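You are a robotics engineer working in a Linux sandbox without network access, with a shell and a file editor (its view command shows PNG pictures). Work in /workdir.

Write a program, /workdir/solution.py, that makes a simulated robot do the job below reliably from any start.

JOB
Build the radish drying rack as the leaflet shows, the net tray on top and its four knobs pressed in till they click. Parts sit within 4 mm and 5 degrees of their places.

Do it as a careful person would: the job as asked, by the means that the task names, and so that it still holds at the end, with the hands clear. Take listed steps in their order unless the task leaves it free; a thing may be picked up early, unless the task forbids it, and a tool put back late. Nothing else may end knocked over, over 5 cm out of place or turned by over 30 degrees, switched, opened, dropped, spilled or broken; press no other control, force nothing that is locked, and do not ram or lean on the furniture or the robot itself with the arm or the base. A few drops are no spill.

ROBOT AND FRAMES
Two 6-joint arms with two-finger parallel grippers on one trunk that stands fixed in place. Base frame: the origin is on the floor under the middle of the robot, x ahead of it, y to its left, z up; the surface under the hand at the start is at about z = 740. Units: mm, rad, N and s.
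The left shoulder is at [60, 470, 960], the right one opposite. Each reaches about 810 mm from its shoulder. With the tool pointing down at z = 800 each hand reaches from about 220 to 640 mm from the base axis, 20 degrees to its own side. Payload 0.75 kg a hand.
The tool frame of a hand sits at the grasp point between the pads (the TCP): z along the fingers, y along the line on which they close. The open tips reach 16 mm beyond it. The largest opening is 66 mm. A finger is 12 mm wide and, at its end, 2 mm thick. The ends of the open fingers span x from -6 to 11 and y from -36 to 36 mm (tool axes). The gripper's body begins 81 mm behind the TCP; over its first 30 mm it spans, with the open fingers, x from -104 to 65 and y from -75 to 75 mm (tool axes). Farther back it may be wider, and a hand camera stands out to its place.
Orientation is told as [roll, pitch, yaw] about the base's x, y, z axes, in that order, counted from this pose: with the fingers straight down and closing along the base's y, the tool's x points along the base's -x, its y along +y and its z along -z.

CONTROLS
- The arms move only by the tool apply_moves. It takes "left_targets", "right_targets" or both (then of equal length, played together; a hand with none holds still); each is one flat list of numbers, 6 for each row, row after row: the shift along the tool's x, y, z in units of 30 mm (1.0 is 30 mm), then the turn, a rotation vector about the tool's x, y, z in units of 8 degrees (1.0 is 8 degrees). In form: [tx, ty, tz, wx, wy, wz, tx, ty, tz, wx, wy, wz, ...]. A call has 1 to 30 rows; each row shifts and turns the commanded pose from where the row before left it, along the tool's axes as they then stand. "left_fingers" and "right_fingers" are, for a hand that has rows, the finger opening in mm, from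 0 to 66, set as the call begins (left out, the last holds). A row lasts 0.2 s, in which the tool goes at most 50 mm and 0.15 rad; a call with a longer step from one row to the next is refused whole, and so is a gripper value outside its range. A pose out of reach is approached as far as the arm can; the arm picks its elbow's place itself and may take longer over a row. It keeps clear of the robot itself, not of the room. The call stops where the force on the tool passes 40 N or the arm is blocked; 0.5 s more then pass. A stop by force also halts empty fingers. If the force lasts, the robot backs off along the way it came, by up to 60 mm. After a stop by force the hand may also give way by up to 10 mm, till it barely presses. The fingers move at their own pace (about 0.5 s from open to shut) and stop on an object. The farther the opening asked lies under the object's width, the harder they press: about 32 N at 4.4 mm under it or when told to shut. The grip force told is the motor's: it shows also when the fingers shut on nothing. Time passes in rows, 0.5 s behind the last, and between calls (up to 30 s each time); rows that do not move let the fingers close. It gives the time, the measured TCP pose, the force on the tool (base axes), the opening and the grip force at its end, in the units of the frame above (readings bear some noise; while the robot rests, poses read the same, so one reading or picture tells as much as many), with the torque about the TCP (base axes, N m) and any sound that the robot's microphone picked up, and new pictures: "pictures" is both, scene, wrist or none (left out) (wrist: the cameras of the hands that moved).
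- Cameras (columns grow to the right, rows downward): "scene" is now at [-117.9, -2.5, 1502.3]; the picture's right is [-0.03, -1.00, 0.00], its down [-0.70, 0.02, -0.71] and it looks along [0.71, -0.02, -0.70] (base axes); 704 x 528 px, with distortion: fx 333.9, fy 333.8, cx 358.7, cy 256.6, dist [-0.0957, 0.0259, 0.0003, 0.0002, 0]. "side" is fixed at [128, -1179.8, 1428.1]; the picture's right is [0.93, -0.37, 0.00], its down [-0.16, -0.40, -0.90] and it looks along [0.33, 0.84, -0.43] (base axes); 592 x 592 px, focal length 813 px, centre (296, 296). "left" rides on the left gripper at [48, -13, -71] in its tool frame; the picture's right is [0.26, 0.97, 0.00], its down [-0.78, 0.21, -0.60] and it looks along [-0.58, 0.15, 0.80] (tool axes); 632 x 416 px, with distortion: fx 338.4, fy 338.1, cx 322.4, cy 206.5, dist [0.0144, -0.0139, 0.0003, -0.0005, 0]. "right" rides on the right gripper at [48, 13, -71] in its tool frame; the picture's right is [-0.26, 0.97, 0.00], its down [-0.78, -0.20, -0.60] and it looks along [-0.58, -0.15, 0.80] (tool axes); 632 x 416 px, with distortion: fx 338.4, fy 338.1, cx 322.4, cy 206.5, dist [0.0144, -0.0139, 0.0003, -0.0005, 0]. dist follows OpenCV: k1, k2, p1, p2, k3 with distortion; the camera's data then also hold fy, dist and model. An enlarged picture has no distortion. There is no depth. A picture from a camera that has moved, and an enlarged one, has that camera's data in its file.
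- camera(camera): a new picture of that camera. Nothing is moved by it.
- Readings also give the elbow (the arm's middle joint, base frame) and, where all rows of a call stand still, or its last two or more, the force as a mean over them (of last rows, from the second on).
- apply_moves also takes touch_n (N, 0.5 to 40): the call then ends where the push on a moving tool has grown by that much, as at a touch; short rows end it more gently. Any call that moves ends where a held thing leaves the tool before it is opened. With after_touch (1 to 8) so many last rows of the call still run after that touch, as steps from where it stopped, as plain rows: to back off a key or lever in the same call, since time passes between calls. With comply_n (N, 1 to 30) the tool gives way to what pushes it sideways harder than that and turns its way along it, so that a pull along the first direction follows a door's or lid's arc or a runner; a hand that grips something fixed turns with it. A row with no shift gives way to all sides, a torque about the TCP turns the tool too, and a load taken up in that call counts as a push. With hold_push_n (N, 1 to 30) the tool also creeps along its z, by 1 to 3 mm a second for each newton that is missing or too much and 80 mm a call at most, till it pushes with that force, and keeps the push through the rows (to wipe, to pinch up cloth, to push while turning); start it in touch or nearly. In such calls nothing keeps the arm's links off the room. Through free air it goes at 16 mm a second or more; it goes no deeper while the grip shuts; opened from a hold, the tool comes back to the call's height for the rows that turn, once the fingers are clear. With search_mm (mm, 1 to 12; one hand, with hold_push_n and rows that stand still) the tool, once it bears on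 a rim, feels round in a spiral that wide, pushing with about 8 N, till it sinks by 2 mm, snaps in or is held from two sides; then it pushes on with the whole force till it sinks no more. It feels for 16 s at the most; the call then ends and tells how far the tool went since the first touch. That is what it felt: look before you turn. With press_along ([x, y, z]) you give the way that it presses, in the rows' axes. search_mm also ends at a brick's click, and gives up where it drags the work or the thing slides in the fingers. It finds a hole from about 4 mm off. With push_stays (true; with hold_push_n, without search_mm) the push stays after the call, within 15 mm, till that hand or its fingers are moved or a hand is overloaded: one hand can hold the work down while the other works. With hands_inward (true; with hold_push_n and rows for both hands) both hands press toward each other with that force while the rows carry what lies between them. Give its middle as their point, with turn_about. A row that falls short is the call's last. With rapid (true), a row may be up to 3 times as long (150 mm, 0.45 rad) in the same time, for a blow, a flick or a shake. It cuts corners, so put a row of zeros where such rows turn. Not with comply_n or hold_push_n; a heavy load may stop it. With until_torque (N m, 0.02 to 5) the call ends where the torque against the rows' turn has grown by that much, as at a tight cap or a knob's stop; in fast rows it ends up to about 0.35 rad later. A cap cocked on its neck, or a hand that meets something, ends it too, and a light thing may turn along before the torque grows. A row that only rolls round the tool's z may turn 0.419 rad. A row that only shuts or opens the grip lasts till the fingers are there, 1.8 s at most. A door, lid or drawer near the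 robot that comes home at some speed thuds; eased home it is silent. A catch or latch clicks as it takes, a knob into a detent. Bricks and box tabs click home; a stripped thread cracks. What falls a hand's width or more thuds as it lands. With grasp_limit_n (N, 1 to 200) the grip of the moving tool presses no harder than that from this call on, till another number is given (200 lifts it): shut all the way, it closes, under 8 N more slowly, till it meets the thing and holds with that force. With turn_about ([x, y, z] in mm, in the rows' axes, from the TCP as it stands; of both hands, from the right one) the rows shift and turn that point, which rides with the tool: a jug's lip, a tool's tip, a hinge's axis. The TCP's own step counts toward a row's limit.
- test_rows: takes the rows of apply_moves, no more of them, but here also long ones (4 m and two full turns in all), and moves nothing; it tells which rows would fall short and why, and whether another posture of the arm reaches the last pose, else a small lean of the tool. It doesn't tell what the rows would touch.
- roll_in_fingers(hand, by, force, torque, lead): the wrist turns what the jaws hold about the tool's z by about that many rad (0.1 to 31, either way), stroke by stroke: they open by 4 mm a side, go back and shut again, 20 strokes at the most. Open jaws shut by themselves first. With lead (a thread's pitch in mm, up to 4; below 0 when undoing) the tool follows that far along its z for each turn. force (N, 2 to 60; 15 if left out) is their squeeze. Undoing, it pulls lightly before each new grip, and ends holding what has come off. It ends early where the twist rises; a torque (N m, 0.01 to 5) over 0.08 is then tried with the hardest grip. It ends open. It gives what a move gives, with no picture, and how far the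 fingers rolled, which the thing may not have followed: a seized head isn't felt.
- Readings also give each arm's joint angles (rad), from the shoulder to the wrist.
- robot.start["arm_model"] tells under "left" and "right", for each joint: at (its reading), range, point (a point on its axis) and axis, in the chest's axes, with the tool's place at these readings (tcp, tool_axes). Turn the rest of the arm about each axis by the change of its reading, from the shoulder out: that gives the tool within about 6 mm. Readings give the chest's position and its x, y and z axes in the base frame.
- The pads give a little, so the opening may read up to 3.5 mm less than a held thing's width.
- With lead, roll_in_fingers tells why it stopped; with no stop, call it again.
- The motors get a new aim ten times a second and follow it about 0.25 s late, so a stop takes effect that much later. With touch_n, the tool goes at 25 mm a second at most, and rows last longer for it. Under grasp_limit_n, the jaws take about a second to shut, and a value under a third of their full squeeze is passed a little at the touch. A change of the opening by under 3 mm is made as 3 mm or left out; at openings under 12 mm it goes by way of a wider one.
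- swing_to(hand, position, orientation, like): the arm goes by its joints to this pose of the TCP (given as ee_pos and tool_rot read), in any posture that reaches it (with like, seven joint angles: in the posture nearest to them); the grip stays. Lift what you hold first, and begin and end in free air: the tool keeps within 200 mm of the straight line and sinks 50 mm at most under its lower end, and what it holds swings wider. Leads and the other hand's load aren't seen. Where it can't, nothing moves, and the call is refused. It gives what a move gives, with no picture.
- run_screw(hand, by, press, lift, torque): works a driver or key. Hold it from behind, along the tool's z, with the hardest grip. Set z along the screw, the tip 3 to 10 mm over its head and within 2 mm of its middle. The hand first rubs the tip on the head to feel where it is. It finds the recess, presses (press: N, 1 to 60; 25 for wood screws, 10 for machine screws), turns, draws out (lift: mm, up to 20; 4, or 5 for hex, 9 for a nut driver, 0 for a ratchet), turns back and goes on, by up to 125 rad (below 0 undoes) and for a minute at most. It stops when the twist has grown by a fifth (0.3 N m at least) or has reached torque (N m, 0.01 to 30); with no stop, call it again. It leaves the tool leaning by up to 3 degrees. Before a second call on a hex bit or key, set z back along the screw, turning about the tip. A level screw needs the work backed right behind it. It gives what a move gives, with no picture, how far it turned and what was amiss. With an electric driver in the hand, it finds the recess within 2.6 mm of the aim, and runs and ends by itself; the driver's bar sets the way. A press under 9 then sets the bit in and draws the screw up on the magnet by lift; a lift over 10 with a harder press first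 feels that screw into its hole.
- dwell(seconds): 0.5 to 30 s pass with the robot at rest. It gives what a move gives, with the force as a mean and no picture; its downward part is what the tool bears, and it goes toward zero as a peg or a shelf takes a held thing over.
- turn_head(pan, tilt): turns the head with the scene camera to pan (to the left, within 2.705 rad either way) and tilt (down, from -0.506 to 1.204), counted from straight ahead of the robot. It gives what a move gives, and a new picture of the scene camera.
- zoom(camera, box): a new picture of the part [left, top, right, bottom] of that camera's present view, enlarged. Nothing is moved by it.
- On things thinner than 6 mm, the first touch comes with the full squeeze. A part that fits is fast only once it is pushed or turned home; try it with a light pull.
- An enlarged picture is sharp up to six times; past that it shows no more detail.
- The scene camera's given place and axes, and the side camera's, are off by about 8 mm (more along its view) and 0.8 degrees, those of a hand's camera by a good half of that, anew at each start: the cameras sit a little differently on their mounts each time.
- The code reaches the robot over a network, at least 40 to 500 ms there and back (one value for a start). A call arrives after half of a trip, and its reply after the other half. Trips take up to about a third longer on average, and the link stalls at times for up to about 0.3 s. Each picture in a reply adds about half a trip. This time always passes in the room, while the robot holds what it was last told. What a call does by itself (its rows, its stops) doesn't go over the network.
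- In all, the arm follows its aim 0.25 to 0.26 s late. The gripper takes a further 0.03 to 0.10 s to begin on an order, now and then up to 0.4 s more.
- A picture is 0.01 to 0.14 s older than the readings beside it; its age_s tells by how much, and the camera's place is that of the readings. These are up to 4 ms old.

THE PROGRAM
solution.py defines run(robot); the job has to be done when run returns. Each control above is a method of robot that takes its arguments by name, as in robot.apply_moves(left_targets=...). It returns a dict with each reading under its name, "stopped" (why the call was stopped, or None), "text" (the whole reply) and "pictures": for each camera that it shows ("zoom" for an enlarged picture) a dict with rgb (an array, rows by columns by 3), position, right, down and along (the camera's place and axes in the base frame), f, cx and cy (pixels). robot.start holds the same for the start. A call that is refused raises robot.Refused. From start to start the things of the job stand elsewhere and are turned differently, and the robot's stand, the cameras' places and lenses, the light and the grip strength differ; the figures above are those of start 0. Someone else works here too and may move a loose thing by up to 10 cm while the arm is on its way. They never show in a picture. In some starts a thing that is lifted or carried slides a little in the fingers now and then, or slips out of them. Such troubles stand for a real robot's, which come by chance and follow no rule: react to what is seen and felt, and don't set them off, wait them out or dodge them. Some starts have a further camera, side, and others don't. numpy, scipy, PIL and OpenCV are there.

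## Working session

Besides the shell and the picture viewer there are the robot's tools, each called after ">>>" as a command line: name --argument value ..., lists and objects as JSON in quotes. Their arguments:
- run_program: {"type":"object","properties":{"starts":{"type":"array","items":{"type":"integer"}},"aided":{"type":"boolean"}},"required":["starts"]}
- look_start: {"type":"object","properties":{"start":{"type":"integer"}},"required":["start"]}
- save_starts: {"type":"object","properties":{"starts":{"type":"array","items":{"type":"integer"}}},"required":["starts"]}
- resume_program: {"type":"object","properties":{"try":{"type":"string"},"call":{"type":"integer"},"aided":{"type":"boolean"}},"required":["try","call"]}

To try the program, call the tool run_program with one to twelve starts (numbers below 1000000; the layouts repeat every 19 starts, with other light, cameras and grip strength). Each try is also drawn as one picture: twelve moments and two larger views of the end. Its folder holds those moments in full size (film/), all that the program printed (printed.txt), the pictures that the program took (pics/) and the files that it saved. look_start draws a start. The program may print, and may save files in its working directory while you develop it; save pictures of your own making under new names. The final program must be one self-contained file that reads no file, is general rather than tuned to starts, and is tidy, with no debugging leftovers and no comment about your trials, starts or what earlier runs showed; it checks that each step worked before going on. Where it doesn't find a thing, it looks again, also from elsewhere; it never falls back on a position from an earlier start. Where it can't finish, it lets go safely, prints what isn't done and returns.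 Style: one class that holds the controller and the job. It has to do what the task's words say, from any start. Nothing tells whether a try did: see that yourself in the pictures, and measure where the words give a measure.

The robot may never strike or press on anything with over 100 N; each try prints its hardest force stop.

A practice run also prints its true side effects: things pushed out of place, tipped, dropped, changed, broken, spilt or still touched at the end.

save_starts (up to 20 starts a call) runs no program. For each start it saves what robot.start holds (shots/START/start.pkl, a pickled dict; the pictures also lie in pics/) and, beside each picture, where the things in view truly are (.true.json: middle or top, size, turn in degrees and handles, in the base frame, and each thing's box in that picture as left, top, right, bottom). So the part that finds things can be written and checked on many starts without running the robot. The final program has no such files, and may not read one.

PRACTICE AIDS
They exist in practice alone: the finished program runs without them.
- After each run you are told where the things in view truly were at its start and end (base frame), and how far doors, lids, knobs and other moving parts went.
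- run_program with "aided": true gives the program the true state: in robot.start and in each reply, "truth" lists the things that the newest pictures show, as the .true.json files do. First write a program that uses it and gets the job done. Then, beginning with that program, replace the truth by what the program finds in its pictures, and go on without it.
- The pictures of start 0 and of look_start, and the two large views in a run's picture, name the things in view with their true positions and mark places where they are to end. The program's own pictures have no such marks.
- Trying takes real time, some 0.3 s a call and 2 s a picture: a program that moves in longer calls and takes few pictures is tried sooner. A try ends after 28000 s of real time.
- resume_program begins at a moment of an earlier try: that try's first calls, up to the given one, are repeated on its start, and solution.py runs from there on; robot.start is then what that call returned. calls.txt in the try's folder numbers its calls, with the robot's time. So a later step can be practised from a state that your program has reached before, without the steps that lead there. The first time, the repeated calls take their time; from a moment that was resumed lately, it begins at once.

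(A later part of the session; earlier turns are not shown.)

>>> run_program --starts '[89,92,45,96,113,115,116,117,118,119,120,121]' --aided true

```text
start 89: the program ran to its end; ended at 1768 s after 889 calls; force stops 0; side effects: none; picture: runs/072_start89/film.png
truly, at the start (base frame, mm): drip tray middle [587.0, 186.0, 756.0], turned 72.0 degrees; slatted tray middle [509.0, 619.0, 756.0], turned 51.0 degrees; net tray middle [499.0, -182.0, 756.0], turned 110.0 degrees; bamboo post middle [407.0, 413.0, 785.0], turned -88.0 degrees; bamboo post middle [427.0, -1.0, 785.0], turned -90.0 degrees; bamboo post middle [455.0, 414.0, 785.0], turned -88.0 degrees; bamboo post middle [475.0, -1.0, 785.0], turned -90.0 degrees; bamboo post middle [503.0, 416.0, 785.0], turned -88.0 degrees; bamboo post middle [523.0, 0.0, 785.0], turned -90.0 degrees; bamboo post middle [551.0, 417.0, 785.0], turned -88.0 degrees; bamboo post middle [571.0, 0.0, 785.0], turned -90.0 degrees; corner knob middle [350.0, 77.0, 752.0], turned -30.0 degrees; corner knob middle [329.0, -95.0, 752.0], turned -7.0 degrees; corner knob middle [405.0, 137.0, 752.0], turned 145.0 degrees; corner knob middle [327.0, 282.0, 752.0], turned 155.0 degrees; peg board middle [451.0, -1.0, 748.0], turned -90.0 degrees
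truly, at the end (base frame, mm): drip tray middle [449.0, 183.0, 756.0], turned 90.0 degrees; slatted tray middle [448.0, 183.0, 846.0], turned -90.0 degrees; net tray middle [448.0, 184.0, 936.0], turned 90.0 degrees; bamboo post middle [517.0, 293.0, 801.0], turned -26.0 degrees; bamboo post middle [516.0, 73.0, 801.0], turned -104.0 degrees; bamboo post middle [381.0, 293.0, 801.0], turned -88.0 degrees; bamboo post middle [380.0, 73.0, 801.0], turned -122.0 degrees; bamboo post middle [517.0, 293.0, 891.0], turned -106.0 degrees; bamboo post middle [516.0, 73.0, 891.0], turned -52.0 degrees; bamboo post middle [381.0, 294.0, 891.0], turned -112.0 degrees; bamboo post middle [380.0, 74.0, 891.0], turned -75.0 degrees; corner knob middle [380.0, 74.0, 957.0], turned -163.0 degrees; corner knob middle [381.0, 294.0, 957.0], turned -122.0 degrees; corner knob middle [516.0, 73.0, 957.0], turned 106.0 degrees; corner knob middle [517.0, 293.0, 957.0], turned 125.0 degrees; peg board middle [434.0, 413.0, 748.0], turned -88.0 degrees
The rack is built and its four knobs have clicked.
890 calls 1765s cpu 208 | 141:the knob is not where it was

start 92: the program ran to its end; ended at 1375 s after 871 calls; force stops 0; side effects: none; picture: runs/072_start92/film.png
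truly, at the start (base frame, mm): drip tray middle [519.0, 190.0, 756.0], turned 175.0 degrees; slatted tray middle [560.0, 572.0, 756.0], turned -165.0 degrees; net tray middle [450.0, -271.0, 756.0], turned 133.0 degrees; bamboo post middle [386.0, 327.0, 785.0], turned -90.0 degrees; bamboo post middle [399.0, -78.0, 785.0], turned -92.0 degrees; bamboo post middle [434.0, 327.0, 785.0], turned -90.0 degrees; bamboo post middle [447.0, -80.0, 785.0], turned -92.0 degrees; bamboo post middle [482.0, 327.0, 785.0], turned -90.0 degrees; bamboo post middle [495.0, -81.0, 785.0], turned -92.0 degrees; bamboo post middle [530.0, 327.0, 785.0], turned -90.0 degrees; bamboo post middle [542.0, -83.0, 785.0], turned -92.0 degrees; corner knob middle [257.0, 218.0, 752.0], turned 42.0 degrees; corner knob middle [532.0, 22.0, 752.0], turned -24.0 degrees; corner knob middle [625.0, 344.0, 752.0], turned -64.0 degrees; corner knob middle [302.0, 103.0, 752.0], turned -167.0 degrees; peg board middle [423.0, -79.0, 748.0], turned -92.0 degrees
truly, at the end (base frame, mm): drip tray middle [467.0, 103.0, 756.0], turned 92.0 degrees; slatted tray middle [467.0, 103.0, 846.0], turned 92.0 degrees; net tray middle [467.0, 103.0, 936.0], turned 92.0 degrees; bamboo post middle [532.0, 215.0, 801.0], turned -89.0 degrees; bamboo post middle [538.0, -5.0, 801.0], turned -89.0 degrees; bamboo post middle [396.0, 211.0, 801.0], turned 122.0 degrees; bamboo post middle [402.0, -9.0, 801.0], turned -94.0 degrees; bamboo post middle [532.0, 215.0, 891.0], turned -104.0 degrees; bamboo post middle [538.0, -5.0, 891.0], turned -73.0 degrees; bamboo post middle [396.0, 211.0, 891.0], turned -118.0 degrees; bamboo post middle [402.0, -9.0, 891.0], turned -88.0 degrees; corner knob middle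 [532.0, 215.0, 957.0], turned 80.0 degrees; corner knob middle [538.0, -5.0, 957.0], turned -78.0 degrees; corner knob middle [402.0, -9.0, 957.0], turned 166.0 degrees; corner knob middle [396.0, 211.0, 957.0], turned 124.0 degrees
The rack is built and its four knobs have clicked.
872 calls 1375s cpu 283

start 45: the program ran to its end; ended at 1269 s after 748 calls; force stops 0; side effects: none; picture: runs/072_start45/film.png
truly, at the start (base frame, mm): drip tray middle [498.0, 20.0, 756.0], turned -73.0 degrees; slatted tray middle [492.0, 481.0, 756.0], turned -138.0 degrees; net tray middle [548.0, -322.0, 756.0], turned 175.0 degrees; bamboo post middle [428.0, 213.0, 785.0], turned -85.0 degrees; bamboo post middle [436.0, -167.0, 785.0], turned -90.0 degrees; bamboo post middle [475.0, 217.0, 785.0], turned -85.0 degrees; bamboo post middle [484.0, -167.0, 785.0], turned -90.0 degrees; bamboo post middle [523.0, 220.0, 785.0], turned -85.0 degrees; bamboo post middle [532.0, -167.0, 785.0], turned -90.0 degrees; bamboo post middle [571.0, 224.0, 785.0], turned -85.0 degrees; bamboo post middle [580.0, -167.0, 785.0], turned -90.0 degrees; corner knob middle [349.0, 36.0, 752.0], turned -54.0 degrees; corner knob middle [311.0, -253.0, 752.0], turned 125.0 degrees; corner knob middle [342.0, 265.0, 752.0], turned 12.0 degrees; corner knob middle [677.0, -108.0, 752.0], turned -157.0 degrees; peg board middle [452.0, 215.0, 748.0], turned -85.0 degrees
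truly, at the end (base frame, mm): drip tray middle [468.0, 10.0, 756.0], turned -89.0 degrees; slatted tray middle [468.0, 9.0, 846.0], turned 91.0 degrees; net tray middle [468.0, 9.0, 936.0], turned 91.0 degrees; bamboo post middle [533.0, 121.0, 801.0], turned -86.0 degrees; bamboo post middle [403.0, -102.0, 801.0], turned -118.0 degrees; bamboo post middle [397.0, 118.0, 801.0], turned -116.0 degrees; bamboo post middle [539.0, -99.0, 891.0], turned -103.0 degrees; bamboo post middle [533.0, 121.0, 891.0], turned -89.0 degrees; bamboo post middle [403.0, -102.0, 891.0], turned -75.0 degrees; bamboo post middle [397.0, 118.0, 891.0], turned -103.0 degrees; bamboo post middle [539.0, -99.0, 801.0], turned -57.0 degrees; corner knob middle [397.0, 118.0, 957.0], turned 27.0 degrees; corner knob middle [539.0, -99.0, 957.0], turned -88.0 degrees; corner knob middle [533.0, 121.0, 957.0], turned 72.0 degrees; corner knob middle [677.0, -108.0, 752.0], turned -157.0 degrees
Not done: knobs (a part cannot be brought to its place).
749 calls 1269s cpu 238 | 493:the net tray is not where it was | 689:a part cannot be brought to its place | 698:a part cannot be brought to its place | 705:a part cannot be brought to its place | 712:a part cannot be brought to its place | 719:a part cannot be brought to its place | 726:a part cannot be brought to its place | 733:a part cannot be brought to its place | 740:a part cannot be brought to its place | 747:a part cannot be brought to its place

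start 96: the program ran to its end; ended at 1313 s after 771 calls; force stops 0; side effects: none; picture: runs/072_start96/film.png
truly, at the start (base frame, mm): drip tray middle [592.0, -52.0, 756.0], turned 73.0 degrees; slatted tray middle [666.0, 328.0, 756.0], turned 61.0 degrees; net tray middle [525.0, -505.0, 756.0], turned -72.0 degrees; bamboo post middle [486.0, 127.0, 785.0], turned -90.0 degrees; bamboo post middle [486.0, -267.0, 785.0], turned -90.0 degrees; bamboo post middle [534.0, 127.0, 785.0], turned -90.0 degrees; bamboo post middle [534.0, -267.0, 785.0], turned -90.0 degrees; bamboo post middle [582.0, 127.0, 785.0], turned -90.0 degrees; bamboo post middle [582.0, -267.0, 785.0], turned -90.0 degrees; bamboo post middle [630.0, 127.0, 785.0], turned -90.0 degrees; bamboo post middle [630.0, -267.0, 785.0], turned -90.0 degrees; corner knob middle [365.0, -60.0, 752.0], turned -105.0 degrees; corner knob middle [461.0, -310.0, 752.0], turned 130.0 degrees; corner knob middle [443.0, 60.0, 752.0], turned -88.0 degrees; corner knob middle [426.0, -148.0, 752.0], turned 107.0 degrees; peg board middle [510.0, -267.0, 748.0], turned -90.0 degrees
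truly, at the end (base frame, mm): drip tray middle [447.0, -43.0, 756.0], turned 89.0 degrees; slatted tray middle [447.0, -43.0, 846.0], turned 89.0 degrees; net tray middle [447.0, -43.0, 936.0], turned -91.0 degrees; bamboo post middle [517.0, 65.0, 801.0], turned -91.0 degrees; bamboo post middle [513.0, -155.0, 801.0], turned -80.0 degrees; bamboo post middle [381.0, 68.0, 801.0], turned -90.0 degrees; bamboo post middle [377.0, -152.0, 801.0], turned -65.0 degrees; bamboo post middle [517.0, 65.0, 891.0], turned -91.0 degrees; bamboo post middle [513.0, -155.0, 891.0], turned -73.0 degrees; bamboo post middle [382.0, 68.0, 891.0], turned -105.0 degrees; bamboo post middle [377.0, -152.0, 891.0], turned -47.0 degrees; corner knob middle [382.0, 68.0, 957.0], turned 72.0 degrees; corner knob middle [377.0, -152.0, 957.0], turned -48.0 degrees; corner knob middle [518.0, 65.0, 957.0], turned 121.0 degrees; corner knob middle [512.0, -155.0, 957.0], turned -26.0 degrees
The rack is built and its four knobs have clicked.
772 calls 1312s cpu 316

start 113: the program ran to its end; ended at 1315 s after 800 calls; force stops 0; side effects: none; picture: runs/072_start113/film.png
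truly, at the start (base frame, mm): drip tray middle [468.0, -32.0, 756.0], turned -165.0 degrees; slatted tray middle [704.0, 329.0, 756.0], turned -167.0 degrees; net tray middle [503.0, -453.0, 756.0], turned -31.0 degrees; bamboo post middle [436.0, 177.0, 785.0], turned -90.0 degrees; bamboo post middle [485.0, -222.0, 785.0], turned -88.0 degrees; bamboo post middle [484.0, 177.0, 785.0], turned -90.0 degrees; bamboo post middle [533.0, -221.0, 785.0], turned -88.0 degrees; bamboo post middle [532.0, 177.0, 785.0], turned -90.0 degrees; bamboo post middle [581.0, -219.0, 785.0], turned -88.0 degrees; bamboo post middle [580.0, 177.0, 785.0], turned -90.0 degrees; bamboo post middle [629.0, -218.0, 785.0], turned -88.0 degrees; corner knob middle [577.0, 125.0, 752.0], turned -27.0 degrees; corner knob middle [379.0, 118.0, 752.0], turned 71.0 degrees; corner knob middle [671.0, 103.0, 752.0], turned 109.0 degrees; corner knob middle [391.0, -176.0, 752.0], turned -93.0 degrees; peg board middle [460.0, 177.0, 748.0], turned -90.0 degrees
truly, at the end (base frame, mm): drip tray middle [461.0, -4.0, 756.0], turned -92.0 degrees; slatted tray middle [461.0, -3.0, 846.0], turned 88.0 degrees; net tray middle [461.0, -3.0, 936.0], turned -92.0 degrees; bamboo post middle [397.0, 109.0, 891.0], turned -62.0 degrees; bamboo post middle [527.0, -115.0, 801.0], turned -93.0 degrees; bamboo post middle [533.0, 104.0, 801.0], turned -133.0 degrees; bamboo post middle [390.0, -112.0, 801.0], turned -76.0 degrees; bamboo post middle [396.0, 108.0, 801.0], turned -109.0 degrees; bamboo post middle [526.0, -115.0, 891.0], turned -76.0 degrees; bamboo post middle [532.0, 105.0, 891.0], turned -77.0 degrees; bamboo post middle [390.0, -111.0, 891.0], turned -61.0 degrees; corner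 knob middle [390.0, -111.0, 957.0], turned 106.0 degrees; corner knob middle [397.0, 109.0, 957.0], turned 57.0 degrees; corner knob middle [532.0, 105.0, 957.0], turned 109.0 degrees; corner knob middle [526.0, -115.0, 957.0], turned -115.0 degrees
The rack is built and its four knobs have clicked.
801 calls 1315s cpu 248

start 115: the program ran to its end; ended at 2258 s after 1105 calls; force stops 0; side effects: rack knob2 on the floor; picture: runs/072_start115/film.png
truly, at the start (base frame, mm): drip tray middle [592.0, -52.0, 756.0], turned 73.0 degrees; slatted tray middle [666.0, 328.0, 756.0], turned 61.0 degrees; net tray middle [526.0, -505.0, 756.0], turned -72.0 degrees; bamboo post middle [486.0, 127.0, 785.0], turned -90.0 degrees; bamboo post middle [486.0, -267.0, 785.0], turned -90.0 degrees; bamboo post middle [534.0, 127.0, 785.0], turned -90.0 degrees; bamboo post middle [534.0, -267.0, 785.0], turned -90.0 degrees; bamboo post middle [582.0, 127.0, 785.0], turned -90.0 degrees; bamboo post middle [582.0, -267.0, 785.0], turned -90.0 degrees; bamboo post middle [630.0, 127.0, 785.0], turned -90.0 degrees; bamboo post middle [630.0, -267.0, 785.0], turned -90.0 degrees; corner knob middle [365.0, -60.0, 752.0], turned -105.0 degrees; corner knob middle [461.0, -310.0, 752.0], turned 130.0 degrees; corner knob middle [443.0, 60.0, 752.0], turned -88.0 degrees; corner knob middle [426.0, -148.0, 752.0], turned 107.0 degrees; peg board middle [510.0, -267.0, 748.0], turned -90.0 degrees
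truly, at the end (base frame, mm): drip tray middle [447.0, -65.0, 756.0], turned 92.0 degrees; slatted tray middle [447.0, -65.0, 846.0], turned 92.0 degrees; net tray middle [447.0, -65.0, 936.0], turned -88.0 degrees; bamboo post middle [512.0, 47.0, 801.0], turned -88.0 degrees; bamboo post middle [518.0, -173.0, 801.0], turned -89.0 degrees; bamboo post middle [376.0, 43.0, 801.0], turned -132.0 degrees; bamboo post middle [382.0, -177.0, 801.0], turned -70.0 degrees; bamboo post middle [512.0, 47.0, 891.0], turned -89.0 degrees; bamboo post middle [519.0, -173.0, 891.0], turned -87.0 degrees; bamboo post middle [376.0, 43.0, 891.0], turned -103.0 degrees; bamboo post middle [383.0, -177.0, 891.0], turned -46.0 degrees; corner knob middle [512.0, 47.0, 957.0], turned 80.0 degrees; corner knob middle [376.0, 43.0, 957.0], turned 166.0 degrees; corner knob middle [385.0, 818.0, 12.0], turned -37.0 degrees; corner knob middle [519.0, -173.0, 957.0], turned -57.0 degrees
Not done: knobs (a knob is not to be found).
1106 calls 2258s cpu 459 | 120:the knob slipped out of the left hand | 393:the slatted tray is not where it was | 415:the slatted tray is not where it was | 437:the slatted tray is not where it was | 460:the slatted tray is not where it was | 483:the slatted tray is not where it was | 506:the slatted tray is not where it was | 958:a knob is not to be found | 978:a knob is not to be found | 996:a knob is not to be found | 1014:a knob is not to be found | 1032:a knob is not to be found | 1050:a knob is not to be found | 1068:a knob is not to be found | 1086:a knob is not to be found | 1104:a knob is not to be found

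start 116: the program ran to its end; ended at 1259 s after 720 calls; force stops 0; side effects: none; picture: runs/072_start116/film.png
truly, at the start (base frame, mm): drip tray middle [487.0, -50.0, 756.0], turned -85.0 degrees; slatted tray middle [485.0, 442.0, 756.0], turned -134.0 degrees; net tray middle [515.0, -418.0, 756.0], turned 132.0 degrees; bamboo post middle [550.0, 144.0, 785.0], turned -81.0 degrees; bamboo post middle [463.0, -217.0, 785.0], turned -91.0 degrees; bamboo post middle [597.0, 151.0, 785.0], turned -81.0 degrees; bamboo post middle [511.0, -218.0, 785.0], turned -91.0 degrees; bamboo post middle [645.0, 159.0, 785.0], turned -81.0 degrees; bamboo post middle [559.0, -218.0, 785.0], turned -91.0 degrees; bamboo post middle [692.0, 166.0, 785.0], turned -81.0 degrees; bamboo post middle [607.0, -219.0, 785.0], turned -91.0 degrees; corner knob middle [392.0, 162.0, 752.0], turned 158.0 degrees; corner knob middle [316.0, -134.0, 752.0], turned 140.0 degrees; corner knob middle [407.0, 244.0, 752.0], turned -27.0 degrees; corner knob middle [336.0, 101.0, 752.0], turned 123.0 degrees; peg board middle [487.0, -217.0, 748.0], turned -91.0 degrees
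truly, at the end (base frame, mm): drip tray middle [487.0, -50.0, 756.0], turned -85.0 degrees; slatted tray middle [486.0, -50.0, 846.0], turned -85.0 degrees; net tray middle [486.0, -51.0, 936.0], turned 95.0 degrees; bamboo post middle [545.0, 65.0, 801.0], turned -85.0 degrees; bamboo post middle [563.0, -154.0, 801.0], turned -86.0 degrees; bamboo post middle [410.0, 54.0, 801.0], turned -116.0 degrees; bamboo post middle [428.0, -166.0, 801.0], turned -86.0 degrees; bamboo post middle [545.0, 65.0, 891.0], turned -98.0 degrees; bamboo post middle [563.0, -155.0, 891.0], turned -100.0 degrees; bamboo post middle [410.0, 54.0, 891.0], turned -161.0 degrees; bamboo post middle [427.0, -166.0, 891.0], turned -130.0 degrees; corner knob middle [409.0, 53.0, 957.0], turned 95.0 degrees; corner knob middle [563.0, -155.0, 957.0], turned -102.0 degrees; corner knob middle [545.0, 64.0, 957.0], turned 95.0 degrees; corner knob middle [427.0, -166.0, 957.0], turned -19.0 degrees
The rack is built and its four knobs have clicked.
721 calls 1257s cpu 151 | 79:the knob is not where it was

start 117: the program ran to its end; ended at 1665 s after 857 calls; force stops 0; side effects: none; picture: runs/072_start117/film.png
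truly, at the start (base frame, mm): drip tray middle [468.0, 99.0, 756.0], turned 6.0 degrees; slatted tray middle [548.0, 465.0, 756.0], turned -86.0 degrees; net tray middle [492.0, -373.0, 756.0], turned 33.0 degrees; bamboo post middle [376.0, 260.0, 785.0], turned -101.0 degrees; bamboo post middle [468.0, -137.0, 785.0], turned -93.0 degrees; bamboo post middle [424.0, 251.0, 785.0], turned -101.0 degrees; bamboo post middle [516.0, -140.0, 785.0], turned -93.0 degrees; bamboo post middle [471.0, 242.0, 785.0], turned -101.0 degrees; bamboo post middle [564.0, -142.0, 785.0], turned -93.0 degrees; bamboo post middle [518.0, 232.0, 785.0], turned -101.0 degrees; bamboo post middle [612.0, -144.0, 785.0], turned -93.0 degrees; corner knob middle [367.0, -79.0, 752.0], turned -89.0 degrees; corner knob middle [288.0, -74.0, 752.0], turned -129.0 degrees; corner knob middle [690.0, 209.0, 752.0], turned -28.0 degrees; corner knob middle [514.0, -57.0, 752.0], turned -160.0 degrees; peg board middle [492.0, -138.0, 748.0], turned -93.0 degrees
truly, at the end (base frame, mm): drip tray middle [501.0, 46.0, 756.0], turned -15.0 degrees; slatted tray middle [501.0, 46.0, 846.0], turned 165.0 degrees; net tray middle [501.0, 46.0, 936.0], turned -15.0 degrees; bamboo post middle [625.0, 84.0, 801.0], turned -164.0 degrees; bamboo post middle [590.0, -48.0, 801.0], turned -15.0 degrees; bamboo post middle [412.0, 140.0, 801.0], turned -149.0 degrees; bamboo post middle [377.0, 8.0, 801.0], turned -59.0 degrees; bamboo post middle [377.0, 9.0, 891.0], turned -76.0 degrees; bamboo post middle [412.0, 140.0, 891.0], turned -29.0 degrees; bamboo post middle [625.0, 84.0, 891.0], turned -29.0 degrees; bamboo post middle [590.0, -47.0, 891.0], turned -90.0 degrees; corner knob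 middle [378.0, 9.0, 957.0], turned -150.0 degrees; corner knob middle [625.0, 84.0, 957.0], turned 105.0 degrees; corner knob middle [412.0, 140.0, 957.0], turned 75.0 degrees; corner knob middle [590.0, -47.0, 957.0], turned -73.0 degrees
The rack is built and its four knobs have clicked.
858 calls 1664s cpu 245 | 129:the drip tray is not where it was | 138:the drip tray is not where it was | 370:the slatted tray is not where it was | 379:the slatted tray is not where it was | 388:the slatted tray is not where it was | 419:the post is not where it was

start 118: the program ran to its end; ended at 1176 s after 644 calls; force stops 0; side effects: none; picture: runs/072_start118/film.png
truly, at the start (base frame, mm): drip tray middle [512.0, -11.0, 756.0], turned 163.0 degrees; slatted tray middle [552.0, 510.0, 756.0], turned 90.0 degrees; net tray middle [522.0, -398.0, 756.0], turned 90.0 degrees; bamboo post middle [498.0, 272.0, 785.0], turned -92.0 degrees; bamboo post middle [528.0, -178.0, 785.0], turned -95.0 degrees; bamboo post middle [546.0, 270.0, 785.0], turned -92.0 degrees; bamboo post middle [576.0, -182.0, 785.0], turned -95.0 degrees; bamboo post middle [594.0, 268.0, 785.0], turned -92.0 degrees; bamboo post middle [624.0, -186.0, 785.0], turned -95.0 degrees; bamboo post middle [642.0, 267.0, 785.0], turned -92.0 degrees; bamboo post middle [672.0, -190.0, 785.0], turned -95.0 degrees; corner knob middle [414.0, 180.0, 752.0], turned -51.0 degrees; corner knob middle [383.0, -283.0, 752.0], turned 149.0 degrees; corner knob middle [658.0, 146.0, 752.0], turned -154.0 degrees; corner knob middle [334.0, -58.0, 752.0], turned -57.0 degrees; peg board middle [552.0, -180.0, 748.0], turned -95.0 degrees
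truly, at the end (base frame, mm): drip tray middle [468.0, 22.0, 756.0], turned 91.0 degrees; slatted tray middle [468.0, 22.0, 846.0], turned 91.0 degrees; net tray middle [522.0, -398.0, 756.0], turned 90.0 degrees; bamboo post middle [534.0, 134.0, 801.0], turned -148.0 degrees; bamboo post middle [538.0, -87.0, 801.0], turned -89.0 degrees; bamboo post middle [398.0, 131.0, 801.0], turned -119.0 degrees; bamboo post middle [403.0, -90.0, 801.0], turned -59.0 degrees; bamboo post middle [533.0, 133.0, 891.0], turned -104.0 degrees; bamboo post middle [538.0, -87.0, 891.0], turned -76.0 degrees; bamboo post middle [398.0, 130.0, 891.0], turned -118.0 degrees; bamboo post middle [533.0, -257.0, 764.0], turned 16.0 degrees; corner knob middle [414.0, 180.0, 752.0], turned -51.0 degrees; corner knob middle [383.0, -283.0, 752.0], turned 149.0 degrees; corner knob middle [427.0, 353.0, 752.0], turned 75.0 degrees; corner knob middle [334.0, -58.0, 752.0], turned -57.0 degrees
Not done: upper posts, net tray, knobs (the post is not where it was).
645 calls 1176s cpu 322 | 77:the knob is not where it was | 558:a post does not stand upright | 565:the post slipped out of the right hand | 584:a post is not to be found | 608:the right hand did not get hold of the post | 615:the post is not where it was | 622:the post is not where it was | 629:the post is not where it was | 636:the post is not where it was | 643:the post is not where it was

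start 119: the program ran to its end; ended at 1320 s after 781 calls; force stops 0; side effects: none; picture: runs/072_start119/film.png
truly, at the start (base frame, mm): drip tray middle [561.0, 43.0, 756.0], turned -137.0 degrees; slatted tray middle [538.0, 455.0, 756.0], turned -13.0 degrees; net tray middle [471.0, -414.0, 756.0], turned 139.0 degrees; bamboo post middle [416.0, 251.0, 785.0], turned -98.0 degrees; bamboo post middle [438.0, -170.0, 785.0], turned -91.0 degrees; bamboo post middle [463.0, 244.0, 785.0], turned -98.0 degrees; bamboo post middle [486.0, -172.0, 785.0], turned -91.0 degrees; bamboo post middle [511.0, 237.0, 785.0], turned -98.0 degrees; bamboo post middle [534.0, -173.0, 785.0], turned -91.0 degrees; bamboo post middle [559.0, 231.0, 785.0], turned -98.0 degrees; bamboo post middle [582.0, -174.0, 785.0], turned -91.0 degrees; corner knob middle [370.0, 65.0, 752.0], turned 165.0 degrees; corner knob middle [290.0, -85.0, 752.0], turned -62.0 degrees; corner knob middle [334.0, 133.0, 752.0], turned 135.0 degrees; corner knob middle [375.0, -34.0, 752.0], turned 54.0 degrees; peg board middle [440.0, 247.0, 748.0], turned -98.0 degrees
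truly, at the end (base frame, mm): drip tray middle [432.0, 26.0, 756.0], turned -90.0 degrees; slatted tray middle [432.0, 26.0, 846.0], turned -90.0 degrees; net tray middle [432.0, 26.0, 936.0], turned 90.0 degrees; bamboo post middle [500.0, 136.0, 801.0], turned -106.0 degrees; bamboo post middle [501.0, -84.0, 801.0], turned -76.0 degrees; bamboo post middle [365.0, 136.0, 801.0], turned -120.0 degrees; bamboo post middle [365.0, -84.0, 801.0], turned -82.0 degrees; bamboo post middle [500.0, 136.0, 891.0], turned -104.0 degrees; bamboo post middle [501.0, -84.0, 891.0], turned -77.0 degrees; bamboo post middle [364.0, 136.0, 891.0], turned -134.0 degrees; bamboo post middle [365.0, -84.0, 891.0], turned -75.0 degrees; corner knob middle [500.0, 136.0, 957.0], turned 57.0 degrees; corner knob middle [365.0, -84.0, 957.0], turned -60.0 degrees; corner knob middle [364.0, 136.0, 957.0], turned 27.0 degrees; corner knob middle [501.0, -84.0, 957.0], turned -124.0 degrees
The rack is built and its four knobs have clicked.
782 calls 1319s cpu 332

start 120: the program ran to its end; ended at 1486 s after 772 calls; force stops 0; side effects: none; picture: runs/072_start120/film.png
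truly, at the start (base frame, mm): drip tray middle [564.0, 6.0, 756.0], turned 1.0 degrees; slatted tray middle [486.0, 343.0, 756.0], turned 165.0 degrees; net tray middle [536.0, -404.0, 756.0], turned 177.0 degrees; bamboo post middle [496.0, 159.0, 785.0], turned -79.0 degrees; bamboo post middle [506.0, -231.0, 785.0], turned -93.0 degrees; bamboo post middle [543.0, 168.0, 785.0], turned -79.0 degrees; bamboo post middle [554.0, -233.0, 785.0], turned -93.0 degrees; bamboo post middle [590.0, 178.0, 785.0], turned -79.0 degrees; bamboo post middle [602.0, -235.0, 785.0], turned -93.0 degrees; bamboo post middle [638.0, 187.0, 785.0], turned -79.0 degrees; bamboo post middle [650.0, -238.0, 785.0], turned -93.0 degrees; corner knob middle [376.0, -68.0, 752.0], turned -49.0 degrees; corner knob middle [465.0, -133.0, 752.0], turned 38.0 degrees; corner knob middle [339.0, 174.0, 752.0], turned 123.0 degrees; corner knob middle [359.0, -383.0, 752.0], turned 83.0 degrees; peg board middle [520.0, 164.0, 748.0], turned -79.0 degrees
truly, at the end (base frame, mm): drip tray middle [462.0, -39.0, 756.0], turned -72.0 degrees; slatted tray middle [462.0, -39.0, 846.0], turned 108.0 degrees; net tray middle [462.0, -39.0, 936.0], turned -72.0 degrees; bamboo post middle [493.0, 87.0, 801.0], turned -88.0 degrees; bamboo post middle [561.0, -122.0, 801.0], turned -72.0 degrees; bamboo post middle [363.0, 45.0, 801.0], turned -132.0 degrees; bamboo post middle [431.0, -165.0, 801.0], turned -88.0 degrees; bamboo post middle [493.0, 87.0, 891.0], turned -117.0 degrees; bamboo post middle [561.0, -123.0, 891.0], turned -90.0 degrees; bamboo post middle [364.0, 45.0, 891.0], turned -132.0 degrees; bamboo post middle [431.0, -164.0, 891.0], turned -147.0 degrees; corner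 knob middle [431.0, -165.0, 957.0], turned -104.0 degrees; corner knob middle [363.0, 45.0, 957.0], turned 149.0 degrees; corner knob middle [493.0, 87.0, 957.0], turned 78.0 degrees; corner knob middle [560.0, -123.0, 957.0], turned -107.0 degrees
The rack is built and its four knobs have clicked.
773 calls 1484s cpu 247 | 63:the knob slipped out of the right hand

start 121: the program ran to its end; ended at 1352 s after 768 calls; force stops 0; side effects: none; picture: runs/072_start121/film.png
truly, at the start (base frame, mm): drip tray middle [498.0, 20.0, 756.0], turned -73.0 degrees; slatted tray middle [492.0, 481.0, 756.0], turned -138.0 degrees; net tray middle [548.0, -322.0, 756.0], turned 175.0 degrees; bamboo post middle [428.0, 213.0, 785.0], turned -85.0 degrees; bamboo post middle [436.0, -167.0, 785.0], turned -90.0 degrees; bamboo post middle [475.0, 217.0, 785.0], turned -85.0 degrees; bamboo post middle [484.0, -167.0, 785.0], turned -90.0 degrees; bamboo post middle [523.0, 220.0, 785.0], turned -85.0 degrees; bamboo post middle [532.0, -167.0, 785.0], turned -90.0 degrees; bamboo post middle [571.0, 224.0, 785.0], turned -85.0 degrees; bamboo post middle [580.0, -167.0, 785.0], turned -90.0 degrees; corner knob middle [349.0, 36.0, 752.0], turned -54.0 degrees; corner knob middle [311.0, -253.0, 752.0], turned 125.0 degrees; corner knob middle [342.0, 265.0, 752.0], turned 12.0 degrees; corner knob middle [677.0, -108.0, 752.0], turned -157.0 degrees; peg board middle [452.0, 215.0, 748.0], turned -85.0 degrees
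truly, at the end (base frame, mm): drip tray middle [467.0, 7.0, 756.0], turned -90.0 degrees; slatted tray middle [467.0, 7.0, 846.0], turned 90.0 degrees; net tray middle [467.0, 7.0, 936.0], turned -89.0 degrees; bamboo post middle [534.0, 118.0, 801.0], turned -89.0 degrees; bamboo post middle [400.0, -103.0, 801.0], turned -66.0 degrees; bamboo post middle [398.0, 117.0, 801.0], turned -108.0 degrees; bamboo post middle [536.0, -102.0, 891.0], turned -104.0 degrees; bamboo post middle [534.0, 118.0, 891.0], turned -89.0 degrees; bamboo post middle [400.0, -103.0, 891.0], turned -75.0 degrees; bamboo post middle [398.0, 117.0, 891.0], turned -107.0 degrees; bamboo post middle [536.0, -102.0, 801.0], turned -44.0 degrees; corner knob middle [536.0, -102.0, 957.0], turned -83.0 degrees; corner knob middle [398.0, 117.0, 957.0], turned -149.0 degrees; corner knob middle [534.0, 118.0, 957.0], turned 77.0 degrees; corner knob middle [677.0, -108.0, 752.0], turned -157.0 degrees
Not done: knobs (a part cannot be brought to its place).
769 calls 1352s cpu 285 | 80:the drip tray is not where it was | 709:a part cannot be brought to its place | 718:a part cannot be brought to its place | 725:a part cannot be brought to its place | 732:a part cannot be brought to its place | 739:a part cannot be brought to its place | 746:a part cannot be brought to its place | 753:a part cannot be brought to its place | 760:a part cannot be brought to its place | 767:a part cannot be brought to its place
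```

```bash
cd /workdir; for r in 072_start45 072_start121 070_start102; do echo == $r; grep -E "MOVE (knob|net|slat)|survey|BASE|site|calibrated|NO ROOM" runs/$r/dbg.txt | cut -c1-250 | awk '!/survey/ || ++n<=3' | head -16; done
```

```text
== 072_start45
[10 15s] survey {'knob': 1} net tray 539,-324,-0; slatted tray 487,481,0; drip tray 491,19,0; board 445,214,0; board 451,-168,0; knob 340,267,12; knob 344,32,12; knob 300,-250,12 built 1
[26 78s] calibrated left 6 res 0.3 0.5 0.4 0.1 0.1 0.0 err -0.9 -0.0 -0.0 2.8 0.4 1.0 | -4.0 -0.3 -0.5 0.0 -0.1 -0.2
[43 140s] calibrated right 7 res 0.2 0.2 0.2 0.1 0.1 0.1 err 0.4 -0.1 0.2 -1.7 -1.7 1.5 | -14.4 0.4 0.1 -0.1 -0.1 0.1
[48 148s] survey {} net tray 539,-324,0; slatted tray 487,481,0; drip tray 491,19,0; board 445,214,0; board 451,-168,0; knob 340,267,12; knob 344,32,12; knob 300,-250,12; knob 667,-111,12 built 1
[48 148s] MOVE knob 344.0 32.0 751.6 -> 310.0 100.0 751.6 left cost 0.8 tilt-in-hand 90
[77 213s] BASE 491.0 19.4 740.0 -73
[88 261s]   site 460.0 10.0 740.0 90 got 461.6 9.0 740.0 -89
[95 284s] survey {} net tray 539,-324,-0; slatted tray 487,481,0; drip tray 460,9,0; board 445,214,0; board 452,-168,0; knob 340,267,12; knob 302,102,12; knob 300,-250,12; knob 666,-113,12 built 1
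[291 507s] MOVE slatted tray 486.6 480.8 740.0 -> 460.4 8.9 830.0 left cost 1.3 tilt-in-hand 12
[490 783s] MOVE net tray 539.2 -323.7 740.0 -> 460.6 8.7 920.0 right cost 1.8 tilt-in-hand 24
[500 816s] MOVE net tray 462.9 -294.4 740.0 -> 460.7 8.7 920.0 right cost 1.9 tilt-in-hand 24
[545 890s] MOVE knob 339.7 266.9 751.6 -> 526.8 120.1 954.3 left cost 3.4 tilt-in-hand 102
[592 958s] MOVE knob 302.2 102.4 751.6 -> 391.2 118.2 954.2 left cost 3.5 tilt-in-hand 51
[643 1034s] MOVE knob 300.0 -250.5 751.6 -> 531.1 -98.7 954.5 right cost 2.8 tilt-in-hand 90
== 072_start121
[10 14s] survey {} net tray 545,-321,0; slatted tray 482,483,0; drip tray 492,22,0; board 455,-166,0; board 444,216,0; knob 338,267,12; knob 345,32,12; knob 305,-251,12; knob 669,-107,12 built 1
[26 79s] calibrated left 6 res 0.3 0.7 0.3 0.1 0.2 0.1 err -0.3 0.1 0.0 2.7 0.4 1.0 | -8.1 -3.3 -0.6 0.1 -0.2 -0.1
[43 143s] calibrated right 7 res 0.3 0.4 0.2 0.1 0.1 0.1 err 0.8 -0.1 0.0 -1.6 -1.7 1.3 | -7.7 -1.4 -0.3 -0.1 0.0 0.1
[48 151s] survey {} net tray 545,-321,0; slatted tray 482,483,0; drip tray 492,22,0; board 444,216,0; board 455,-166,0; knob 338,267,12; knob 345,32,12; knob 305,-251,12; knob 669,-107,12 built 1
[48 151s] MOVE knob 345.3 32.2 751.7 -> 450.0 -560.0 751.6 right cost 1.1 tilt-in-hand 102
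[77 225s] BASE 492.3 21.6 740.0 -73
[80 266s]   site 460.0 25.0 740.0 90 got 492.3 21.6 740.0 -73
[87 288s] survey {} net tray 545,-321,0; slatted tray 482,483,0; drip tray 592,23,0; board 444,216,0; board 455,-166,0; knob 338,267,12; knob 450,-559,12; knob 305,-251,12; knob 671,-111,12 built 1
[87 288s] BASE 592.0 22.9 740.0 -70
[101 344s]   site 460.0 10.0 740.0 90 got 460.8 8.5 740.0 -90
[300 593s] MOVE slatted tray 482.3 483.1 740.0 -> 461.1 8.2 830.0 left cost 1.3 tilt-in-hand 12
[489 855s] MOVE net tray 545.0 -320.7 740.0 -> 461.3 8.1 920.0 right cost 1.7 tilt-in-hand 24
[537 935s] MOVE knob 338.2 267.1 751.6 -> 528.0 118.8 954.3 left cost 3.5 tilt-in-hand 102
[584 1007s] MOVE knob 304.8 -250.6 751.6 -> 391.7 117.5 954.5 right cost 3.0 tilt-in-hand 65
[659 1116s] MOVE knob 450.2 -559.2 751.6 -> 531.0 -99.3 954.5 right cost 2.7 tilt-in-hand 90
== 070_start102
[10 16s] survey {} net tray 539,-333,0; slatted tray 489,471,0; drip tray 492,10,0; board 446,205,0; board 452,-178,0; knob 342,258,12; knob 345,23,12; knob 300,-260,12; knob 666,-122,12 built 1
[26 80s] calibrated left 6 res 0.2 0.4 0.4 0.1 0.1 0.1 err -1.3 0.1 0.1 2.6 0.4 0.7 | -1.4 -6.5 -0.3 0.2 -0.3 -0.2
[43 145s] calibrated right 7 res 0.5 0.5 0.2 0.1 0.2 0.1 err 0.1 -0.2 0.3 -1.7 -1.6 1.4 | -14.2 -6.4 -0.7 -0.0 -0.0 0.0
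[48 153s] survey {} net tray 539,-333,0; slatted tray 489,471,0; drip tray 492,10,0; board 452,-178,-0; board 447,205,-0; knob 342,258,12; knob 345,23,12; knob 300,-260,12; knob 666,-122,12 built 1
[48 153s] MOVE knob 345.2 22.6 751.6 -> 310.0 100.0 751.6 left cost 0.8 tilt-in-hand 90
[72 214s] BASE 492.0 9.8 740.0 -73
[83 264s]   site 460.0 10.0 740.0 90 got 464.7 11.6 740.0 -88
[88 272s] survey {} net tray 539,-333,0; slatted tray 489,471,0; drip tray 467,10,0; board 452,-178,-0; board 447,205,0; knob 342,258,12; knob 318,99,12; knob 300,-260,12; knob 666,-122,12 built 1
[190 424s] MOVE knob 666.3 -121.8 751.6 -> 450.0 -560.0 751.6 right cost 9.3 tilt-in-hand 133
[275 550s] MOVE slatted tray 489.1 471.3 740.0 -> 466.6 9.7 830.0 left cost 1.3 tilt-in-hand 12
[282 569s] MOVE slatted tray 560.8 530.7 740.0 -> 466.6 9.7 830.0 left cost 1.6 tilt-in-hand 12
[477 859s] MOVE net tray 539.3 -333.4 740.0 -> 466.8 9.7 920.0 right cost 1.8 tilt-in-hand 24
[517 925s] MOVE knob 341.7 257.6 751.6 -> 531.3 122.0 954.3 left cost 3.3 tilt-in-hand 102
[568 1010s] MOVE knob 318.1 99.2 751.7 -> 393.4 118.5 954.8 left cost 3.7 tilt-in-hand 51
[622 1096s] MOVE knob 300.5 -259.6 751.6 -> 535.9 -95.9 954.1 right cost 2.8 tilt-in-hand 90
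[669 1181s] MOVE knob 449.7 -554.2 751.6 -> 402.6 -102.6 954.8 right cost 2.6 tilt-in-hand 90
```

```bash
cd /workdir; r=072_start115; grep -E "MOVE (knob|slat)|survey|BASE|site|!!!|HEARD thud" runs/$r/dbg.txt | cut -c1-250 | head -34; grep -E "look.*slatted" runs/$r/dbg.txt | head -8 | cut -c1-200;  echo; grep -B1 '!!!' runs/072_start117/dbg.txt | cut -c1-200
```

```text
[10 11s] survey {} net tray 511,-521,0; slatted tray 663,312,0; drip tray 584,-67,0; board 504,113,0; board 499,-282,0; knob 356,-76,12; knob 416,-157,12; knob 438,42,12; knob 447,-321,12 built 1
[46 144s] survey {} net tray 511,-521,0; slatted tray 663,312,0; drip tray 584,-67,0; board 499,-282,0; board 504,113,-0; knob 356,-76,12; knob 416,-157,12; knob 438,42,12; knob 447,-321,12 built 1
[46 144s] MOVE knob 356.1 -76.1 751.6 -> 410.0 280.0 751.6 left cost 1.5 tilt-in-hand 78
[75 217s] MOVE knob 415.6 -157.4 751.6 -> 370.0 -720.0 751.6 right cost 0.8 tilt-in-hand 90
[105 295s] MOVE knob 437.6 42.4 751.6 -> 450.0 480.0 751.6 left cost 1.1 tilt-in-hand 90
[120 353s] !!! the knob slipped out of the left hand < send<drive<travel<leave<leave<move<move
[121 355s] HEARD thud
[122 358s] HEARD thud
[139 404s] survey {'knob': 1} net tray 511,-521,0; slatted tray 663,312,0; drip tray 584,-67,0; board 499,-282,0; board 504,113,-0; knob 369,-713,12; knob 409,280,12; knob 447,-321,12 built 1
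[139 404s] BASE 584.3 -67.3 740.0 72
[152 457s]   site 440.0 -80.0 740.0 90 got 439.2 -78.6 740.0 91
[170 508s] survey {'knob': 1} net tray 511,-521,0; slatted tray 663,312,0; drip tray 438,-79,0; board 499,-282,0; board 504,113,-0; knob 369,-713,12; knob 409,280,12; knob 447,-321,12 built 1
[390 794s] survey {'knob': 1} net tray 511,-520,0; slatted tray 663,312,0; drip tray 438,-79,0; board 499,-282,0; board 505,114,-0; knob 369,-713,12; knob 409,280,12; knob 447,-321,12 built 5
[390 794s] MOVE slatted tray 663.0 312.4 740.0 -> 438.4 -78.9 830.0 left cost 3.6 tilt-in-hand 36
[393 805s] !!! the slatted tray is not where it was < look<look<seize<seize<move<move<stack
[412 858s] survey {'knob': 1} net tray 511,-520,0; slatted tray 663,312,0; drip tray 438,-79,0; board 499,-282,0; board 505,114,-0; knob 369,-713,12; knob 409,280,12; knob 447,-321,12 built 5
[412 858s] MOVE slatted tray 663.0 312.4 740.0 -> 438.4 -78.9 830.0 left cost 3.8 tilt-in-hand 36
[415 869s] !!! the slatted tray is not where it was < look<look<seize<seize<move<move<stack
[434 922s] survey {'knob': 1} net tray 511,-521,0; slatted tray 663,312,0; drip tray 438,-79,0; board 499,-282,0; board 505,114,-0; knob 369,-713,12; knob 409,280,12; knob 447,-321,12 built 5
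[434 922s] MOVE slatted tray 663.0 312.4 740.0 -> 438.4 -78.9 830.0 left cost 3.8 tilt-in-hand 36
[437 935s] !!! the slatted tray is not where it was < look<look<seize<seize<move<move<stack
[456 987s] survey {'knob': 1} net tray 511,-520,0; slatted tray 663,312,0; drip tray 438,-79,0; board 499,-282,0; board 505,114,-0; knob 369,-713,12; knob 409,280,12; knob 447,-321,12 built 5
[456 987s] MOVE slatted tray 663.0 312.4 740.0 -> 438.4 -78.9 830.0 left cost 3.7 tilt-in-hand 33
[460 1003s] !!! the slatted tray is not where it was < look<look<seize<seize<move<move<stack
[479 1059s] survey {'knob': 1} net tray 511,-521,0; slatted tray 663,312,0; drip tray 438,-79,0; board 499,-282,0; board 505,114,-0; knob 369,-713,12; knob 409,280,12; knob 447,-321,12 built 5
[479 1059s] MOVE slatted tray 663.0 312.3 740.0 -> 438.4 -78.9 830.0 left cost 3.7 tilt-in-hand 33
[483 1076s] !!! the slatted tray is not where it was < look<look<seize<seize<move<move<stack
[503 1132s] survey {'knob': 1} net tray 511,-521,0; slatted tray 663,312,0; drip tray 438,-79,0; board 499,-282,0; board 505,114,-0; knob 369,-713,12; knob 409,280,12; knob 447,-321,12 built 5
[503 1132s] MOVE slatted tray 663.0 312.4 740.0 -> 438.4 -78.9 830.0 left cost 4.0 tilt-in-hand 36
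[506 1144s] !!! the slatted tray is not where it was < look<look<seize<seize<move<move<stack
[525 1197s] survey {'knob': 1} net tray 511,-520,0; slatted tray 663,312,0; drip tray 438,-79,0; board 499,-282,0; board 505,114,-0; knob 369,-713,12; knob 409,280,12; knob 447,-321,12 built 5
[525 1197s] MOVE slatted tray 663.0 312.4 740.0 -> 438.4 -78.9 830.0 left cost 4.2 tilt-in-hand 36
[579 1302s] survey {'knob': 1} net tray 511,-520,0; drip tray 439,-79,0; board 499,-282,0; board 505,114,-0; knob 369,-713,12; knob 409,280,12; knob 447,-321,12 built 6
[744 1546s] survey {'knob': 1} net tray 511,-520,0; drip tray 439,-79,0; board 499,-282,-0; board 506,114,0; knob 369,-713,12; knob 409,280,12; knob 447,-321,12 built 10
[393 805s]   look l slatted tray rel -0.5 0.8 0.1 moved -0.7 0.2 0.0 a=0.53/654 all=0.53/654 
[415 869s]   look l slatted tray rel -0.7 0.2 -0.2 moved -0.3 -0.0 0.0 a=0.48/644 all=0.48/644 
[437 935s]   look l slatted tray rel 1.2 2.1 0.6 moved -0.6 0.5 0.0 a=0.49/665 all=0.49/665 
[460 1003s]   look l slatted tray rel -0.7 -0.2 0.7 moved -0.4 0.2 0.0 a=0.44/637 all=0.44/637 
[483 1076s]   look l slatted tray rel 0.9 0.3 0.1 moved -0.3 0.2 0.0 a=0.45/656 all=0.45/656 
[506 1144s]   look l slatted tray rel 1.0 0.8 0.3 moved -0.2 0.0 -0.0 a=0.50/657 all=0.50/657 
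[528 1208s]   look l slatted tray rel -1.5 0.1 0.5 moved -0.6 0.3 0.0 a=0.59/580 all=0.59/580 
[561 1250s]   look l slatted tray rel 0.5 -0.0 0.9 moved 0.3 0.4 0.2 a=0.96/496 all=0.95/539 

[129 379s]   look l drip tray rel 0.1 0.0 -0.2 moved 0.0 0.0 0.0 a=0.00/0 all=0.00/0  hold -0.1 -0.0 0.1 -0.1 -0.1 0.1 a=0.75/153
[129 379s] !!! the drip tray is not where it was < look<look<leave<leave<move<move<fill_corner
--
[138 407s]   look l drip tray rel -0.1 -0.0 0.1 moved 0.0 -0.0 0.0 a=0.00/6 all=0.00/6  hold -0.1 -0.1 -0.0 -0.1 0.1 0.2 a=0.70/153
[138 407s] !!! the drip tray is not where it was < look<look<leave<leave<move<move<fill_corner
--
[370 784s]   look l slatted tray rel -0.1 0.1 0.0 moved 0.0 0.0 0.0 a=0.00/8 all=0.00/8  hold -0.1 0.1 0.1 0.0 -0.0 -0.1 a=0.82/146
[370 784s] !!! the slatted tray is not where it was < look<look<leave<leave<move<move<fill_corner
--
[379 812s]   look l slatted tray rel 0.0 -0.0 0.0 moved 0.0 -0.0 0.0 a=0.00/5 all=0.00/5  hold -0.1 0.1 -0.0 0.1 0.0 -0.2 a=0.79/150
[379 812s] !!! the slatted tray is not where it was < look<look<leave<leave<move<move<fill_corner
--
[388 839s]   look l slatted tray rel -0.2 -0.0 0.5 moved 0.0 -0.0 0.0 a=0.00/3 all=0.00/3  hold -0.0 0.0 0.0 0.1 0.0 -0.1 a=0.75/150
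[388 839s] !!! the slatted tray is not where it was < look<look<leave<leave<move<move<fill_corner
--
[419 895s]   look l post rel -0.4 0.5 -0.4 moved -0.2 0.3 -0.0 a=0.39/102 all=0.54/136 
[419 895s] !!! the post is not where it was < look<look<seize<seize<move<move<fill_corner
```

```bash
cd /workdir; awk '{c=substr($1,2)+0; if (c>=520 && c<=625) print}' runs/072_start118/dbg.txt | cut -c1-220
```

```text
[522 879s]     glide n=4 from 1.5 0.2 31.4 to -0.2 -1.0 16.4 F -0.4 1.4 0.7
[523 880s]   look r slatted tray rel 0.3 0.1 0.1 moved 0.3 0.0 -0.0 a=0.82/271 all=0.76/438  hold 0.1 -0.0 -0.0 -0.0 -0.2 -0.0 a=0.25/80
[524 881s]     glide n=1 from -0.5 -1.0 15.9 to -0.7 -0.9 13.5 F 0.4 -0.4 1.7
[524 881s]   lower False -1.7 -1.1 13.5 0.8 -1.8 -0.1
[527 884s]     lift n=3 1.9 0.4 17.6 F -0.1 0.8 -2.0
[528 885s]   grip 16.0
[530 887s]   look r slatted tray rel -0.0 0.4 1.2 moved -0.2 0.1 0.0 a=0.89/337 all=0.82/489  hold 0.1 -0.1 -0.0 -0.1 -0.1 0.1 a=0.35/75
[532 889s]     settle z=140.3 n=2 off -0.5 0.4 -2.1 F -0.2 -1.1 -0.2
[534 892s]     square n=2 off -0.0 -0.1 -0.0
[538 895s]     glide n=3 from 0.5 3.1 32.3 to 1.9 1.1 19.1 F -1.4 -2.0 -0.1
[539 896s]   look r slatted tray rel -0.4 -0.1 0.5 moved -0.0 -0.2 0.0 a=0.85/272 all=0.77/430  hold 0.1 -0.0 -0.0 -0.1 0.0 0.1 a=0.29/80
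[541 898s]     glide n=2 from 1.8 1.4 18.6 to -1.1 -1.0 13.5 F 2.3 2.6 1.4
[545 902s]     glide n=4 from -1.1 -1.0 13.5 to 0.8 0.7 4.5 F -0.2 0.3 1.0
[546 903s]   hold r 0.2 -0.0 0.1 0.1 -0.2 -0.1 a=0.22/85
[548 905s]     glide n=2 from -0.6 -0.6 4.2 to -0.1 0.1 1.1 F 0.1 0.8 0.8
[550 909s]     LEAN 1.9 true t2 z891 sway 0000000 went 1.7 1.4 -15.0 level 38 a=0.45 all=0.64
[552 912s]     LEAN 1.1 true t2 z891 sway 0000000 went 2.5 2.1 -21.5 level 32 a=0.43 all=0.58
[554 914s]     LEAN 1.8 true t2 z891 sway 0000000 went 2.9 2.4 -25.3 level 28 a=0.47 all=0.56
[557 919s]     lift n=3 1.9 2.4 30.8 F 0.3 0.9 -2.5
[558 920s]   grip 14.0
[558 920s] !!! a post does not stand upright < stroke<stroke<lower<lower<leave<leave<move
[564 929s] survey {} net tray 528,-391,0; drip tray 471,29,0; board 523,279,0; board 553,-170,0; knob 432,359,12; knob 339,-56,12; knob 418,184,12; knob 385,-274,12 built 9
[564 929s] PUT BACK post
[565 943s] !!! the post slipped out of the right hand < send<drive<travel<leave<leave<put_back<put_back
[584 998s] survey {'post': 1} net tray 528,-391,0; drip tray 471,29,0; board 523,279,0; board 553,-170,-0; knob 339,-56,12; knob 432,359,12; knob 418,184,12; knob 385,-274,12 built 9
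[584 998s] !!! a post is not to be found < fill_corner<advance<advance
[598 1039s] survey {} net tray 528,-391,0; drip tray 471,29,-0; board 523,279,0; board 553,-170,-0; knob 339,-56,12; knob 432,359,12; knob 418,184,12; knob 385,-274,12; post 545,-274,9 built 9
[598 1039s] MOVE post 544.9 -273.8 749.5 -> 405.8 -82.5 862.0 right cost 1.6 tilt-in-hand 90
[601 1051s]   look r post rel -1.7 -8.6 0.4 moved -1.7 -7.8 0.0 a=0.70/79 all=0.70/79 
[601 1051s]     neighbour net tray -0.4 -0.8 -0.0 0.0 0.0 0.0
[602 1052s]     square n=1 off 0.1 -0.4 -0.0
[605 1056s]     settle z=18.4 n=1 off 0.0 -0.1 2.4 F -0.4 0.2 9.8
[606 1057s]   grip 15.2
[608 1060s] !!! the right hand did not get hold of the post < seize<seize<move<move<fill_corner<advance<advance
[613 1067s] survey {} net tray 528,-391,0; drip tray 471,29,0; board 523,279,0; board 553,-170,-0; knob 339,-56,12; knob 432,359,12; knob 418,184,12; knob 385,-274,12; post 559,-268,9 built 9
[613 1067s] MOVE post 559.2 -268.5 749.5 -> 405.8 -82.5 862.0 right cost 2.2 tilt-in-hand 65
[615 1082s]   look r post rel -1.5 -0.3 0.1 moved -1.3 -0.2 0.0 a=0.11/79 all=0.11/79 
[615 1082s] !!! the post is not where it was < look<look<seize<seize<move<move<fill_corner
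[620 1090s] survey {} net tray 528,-391,0; drip tray 471,29,0; board 523,279,0; board 553,-170,-0; knob 339,-56,12; knob 432,359,12; knob 418,184,12; knob 385,-274,12; post 559,-268,9 built 9
[620 1090s] MOVE post 559.2 -268.5 749.5 -> 405.8 -82.5 862.0 right cost 1.9 tilt-in-hand 90
[622 1104s]   look r post rel 3.3 -5.7 0.1 moved 3.2 -5.1 -0.0 a=0.13/85 all=0.13/85 
[622 1104s] !!! the post is not where it was < look<look<seize<seize<move<move<fill_corner
```

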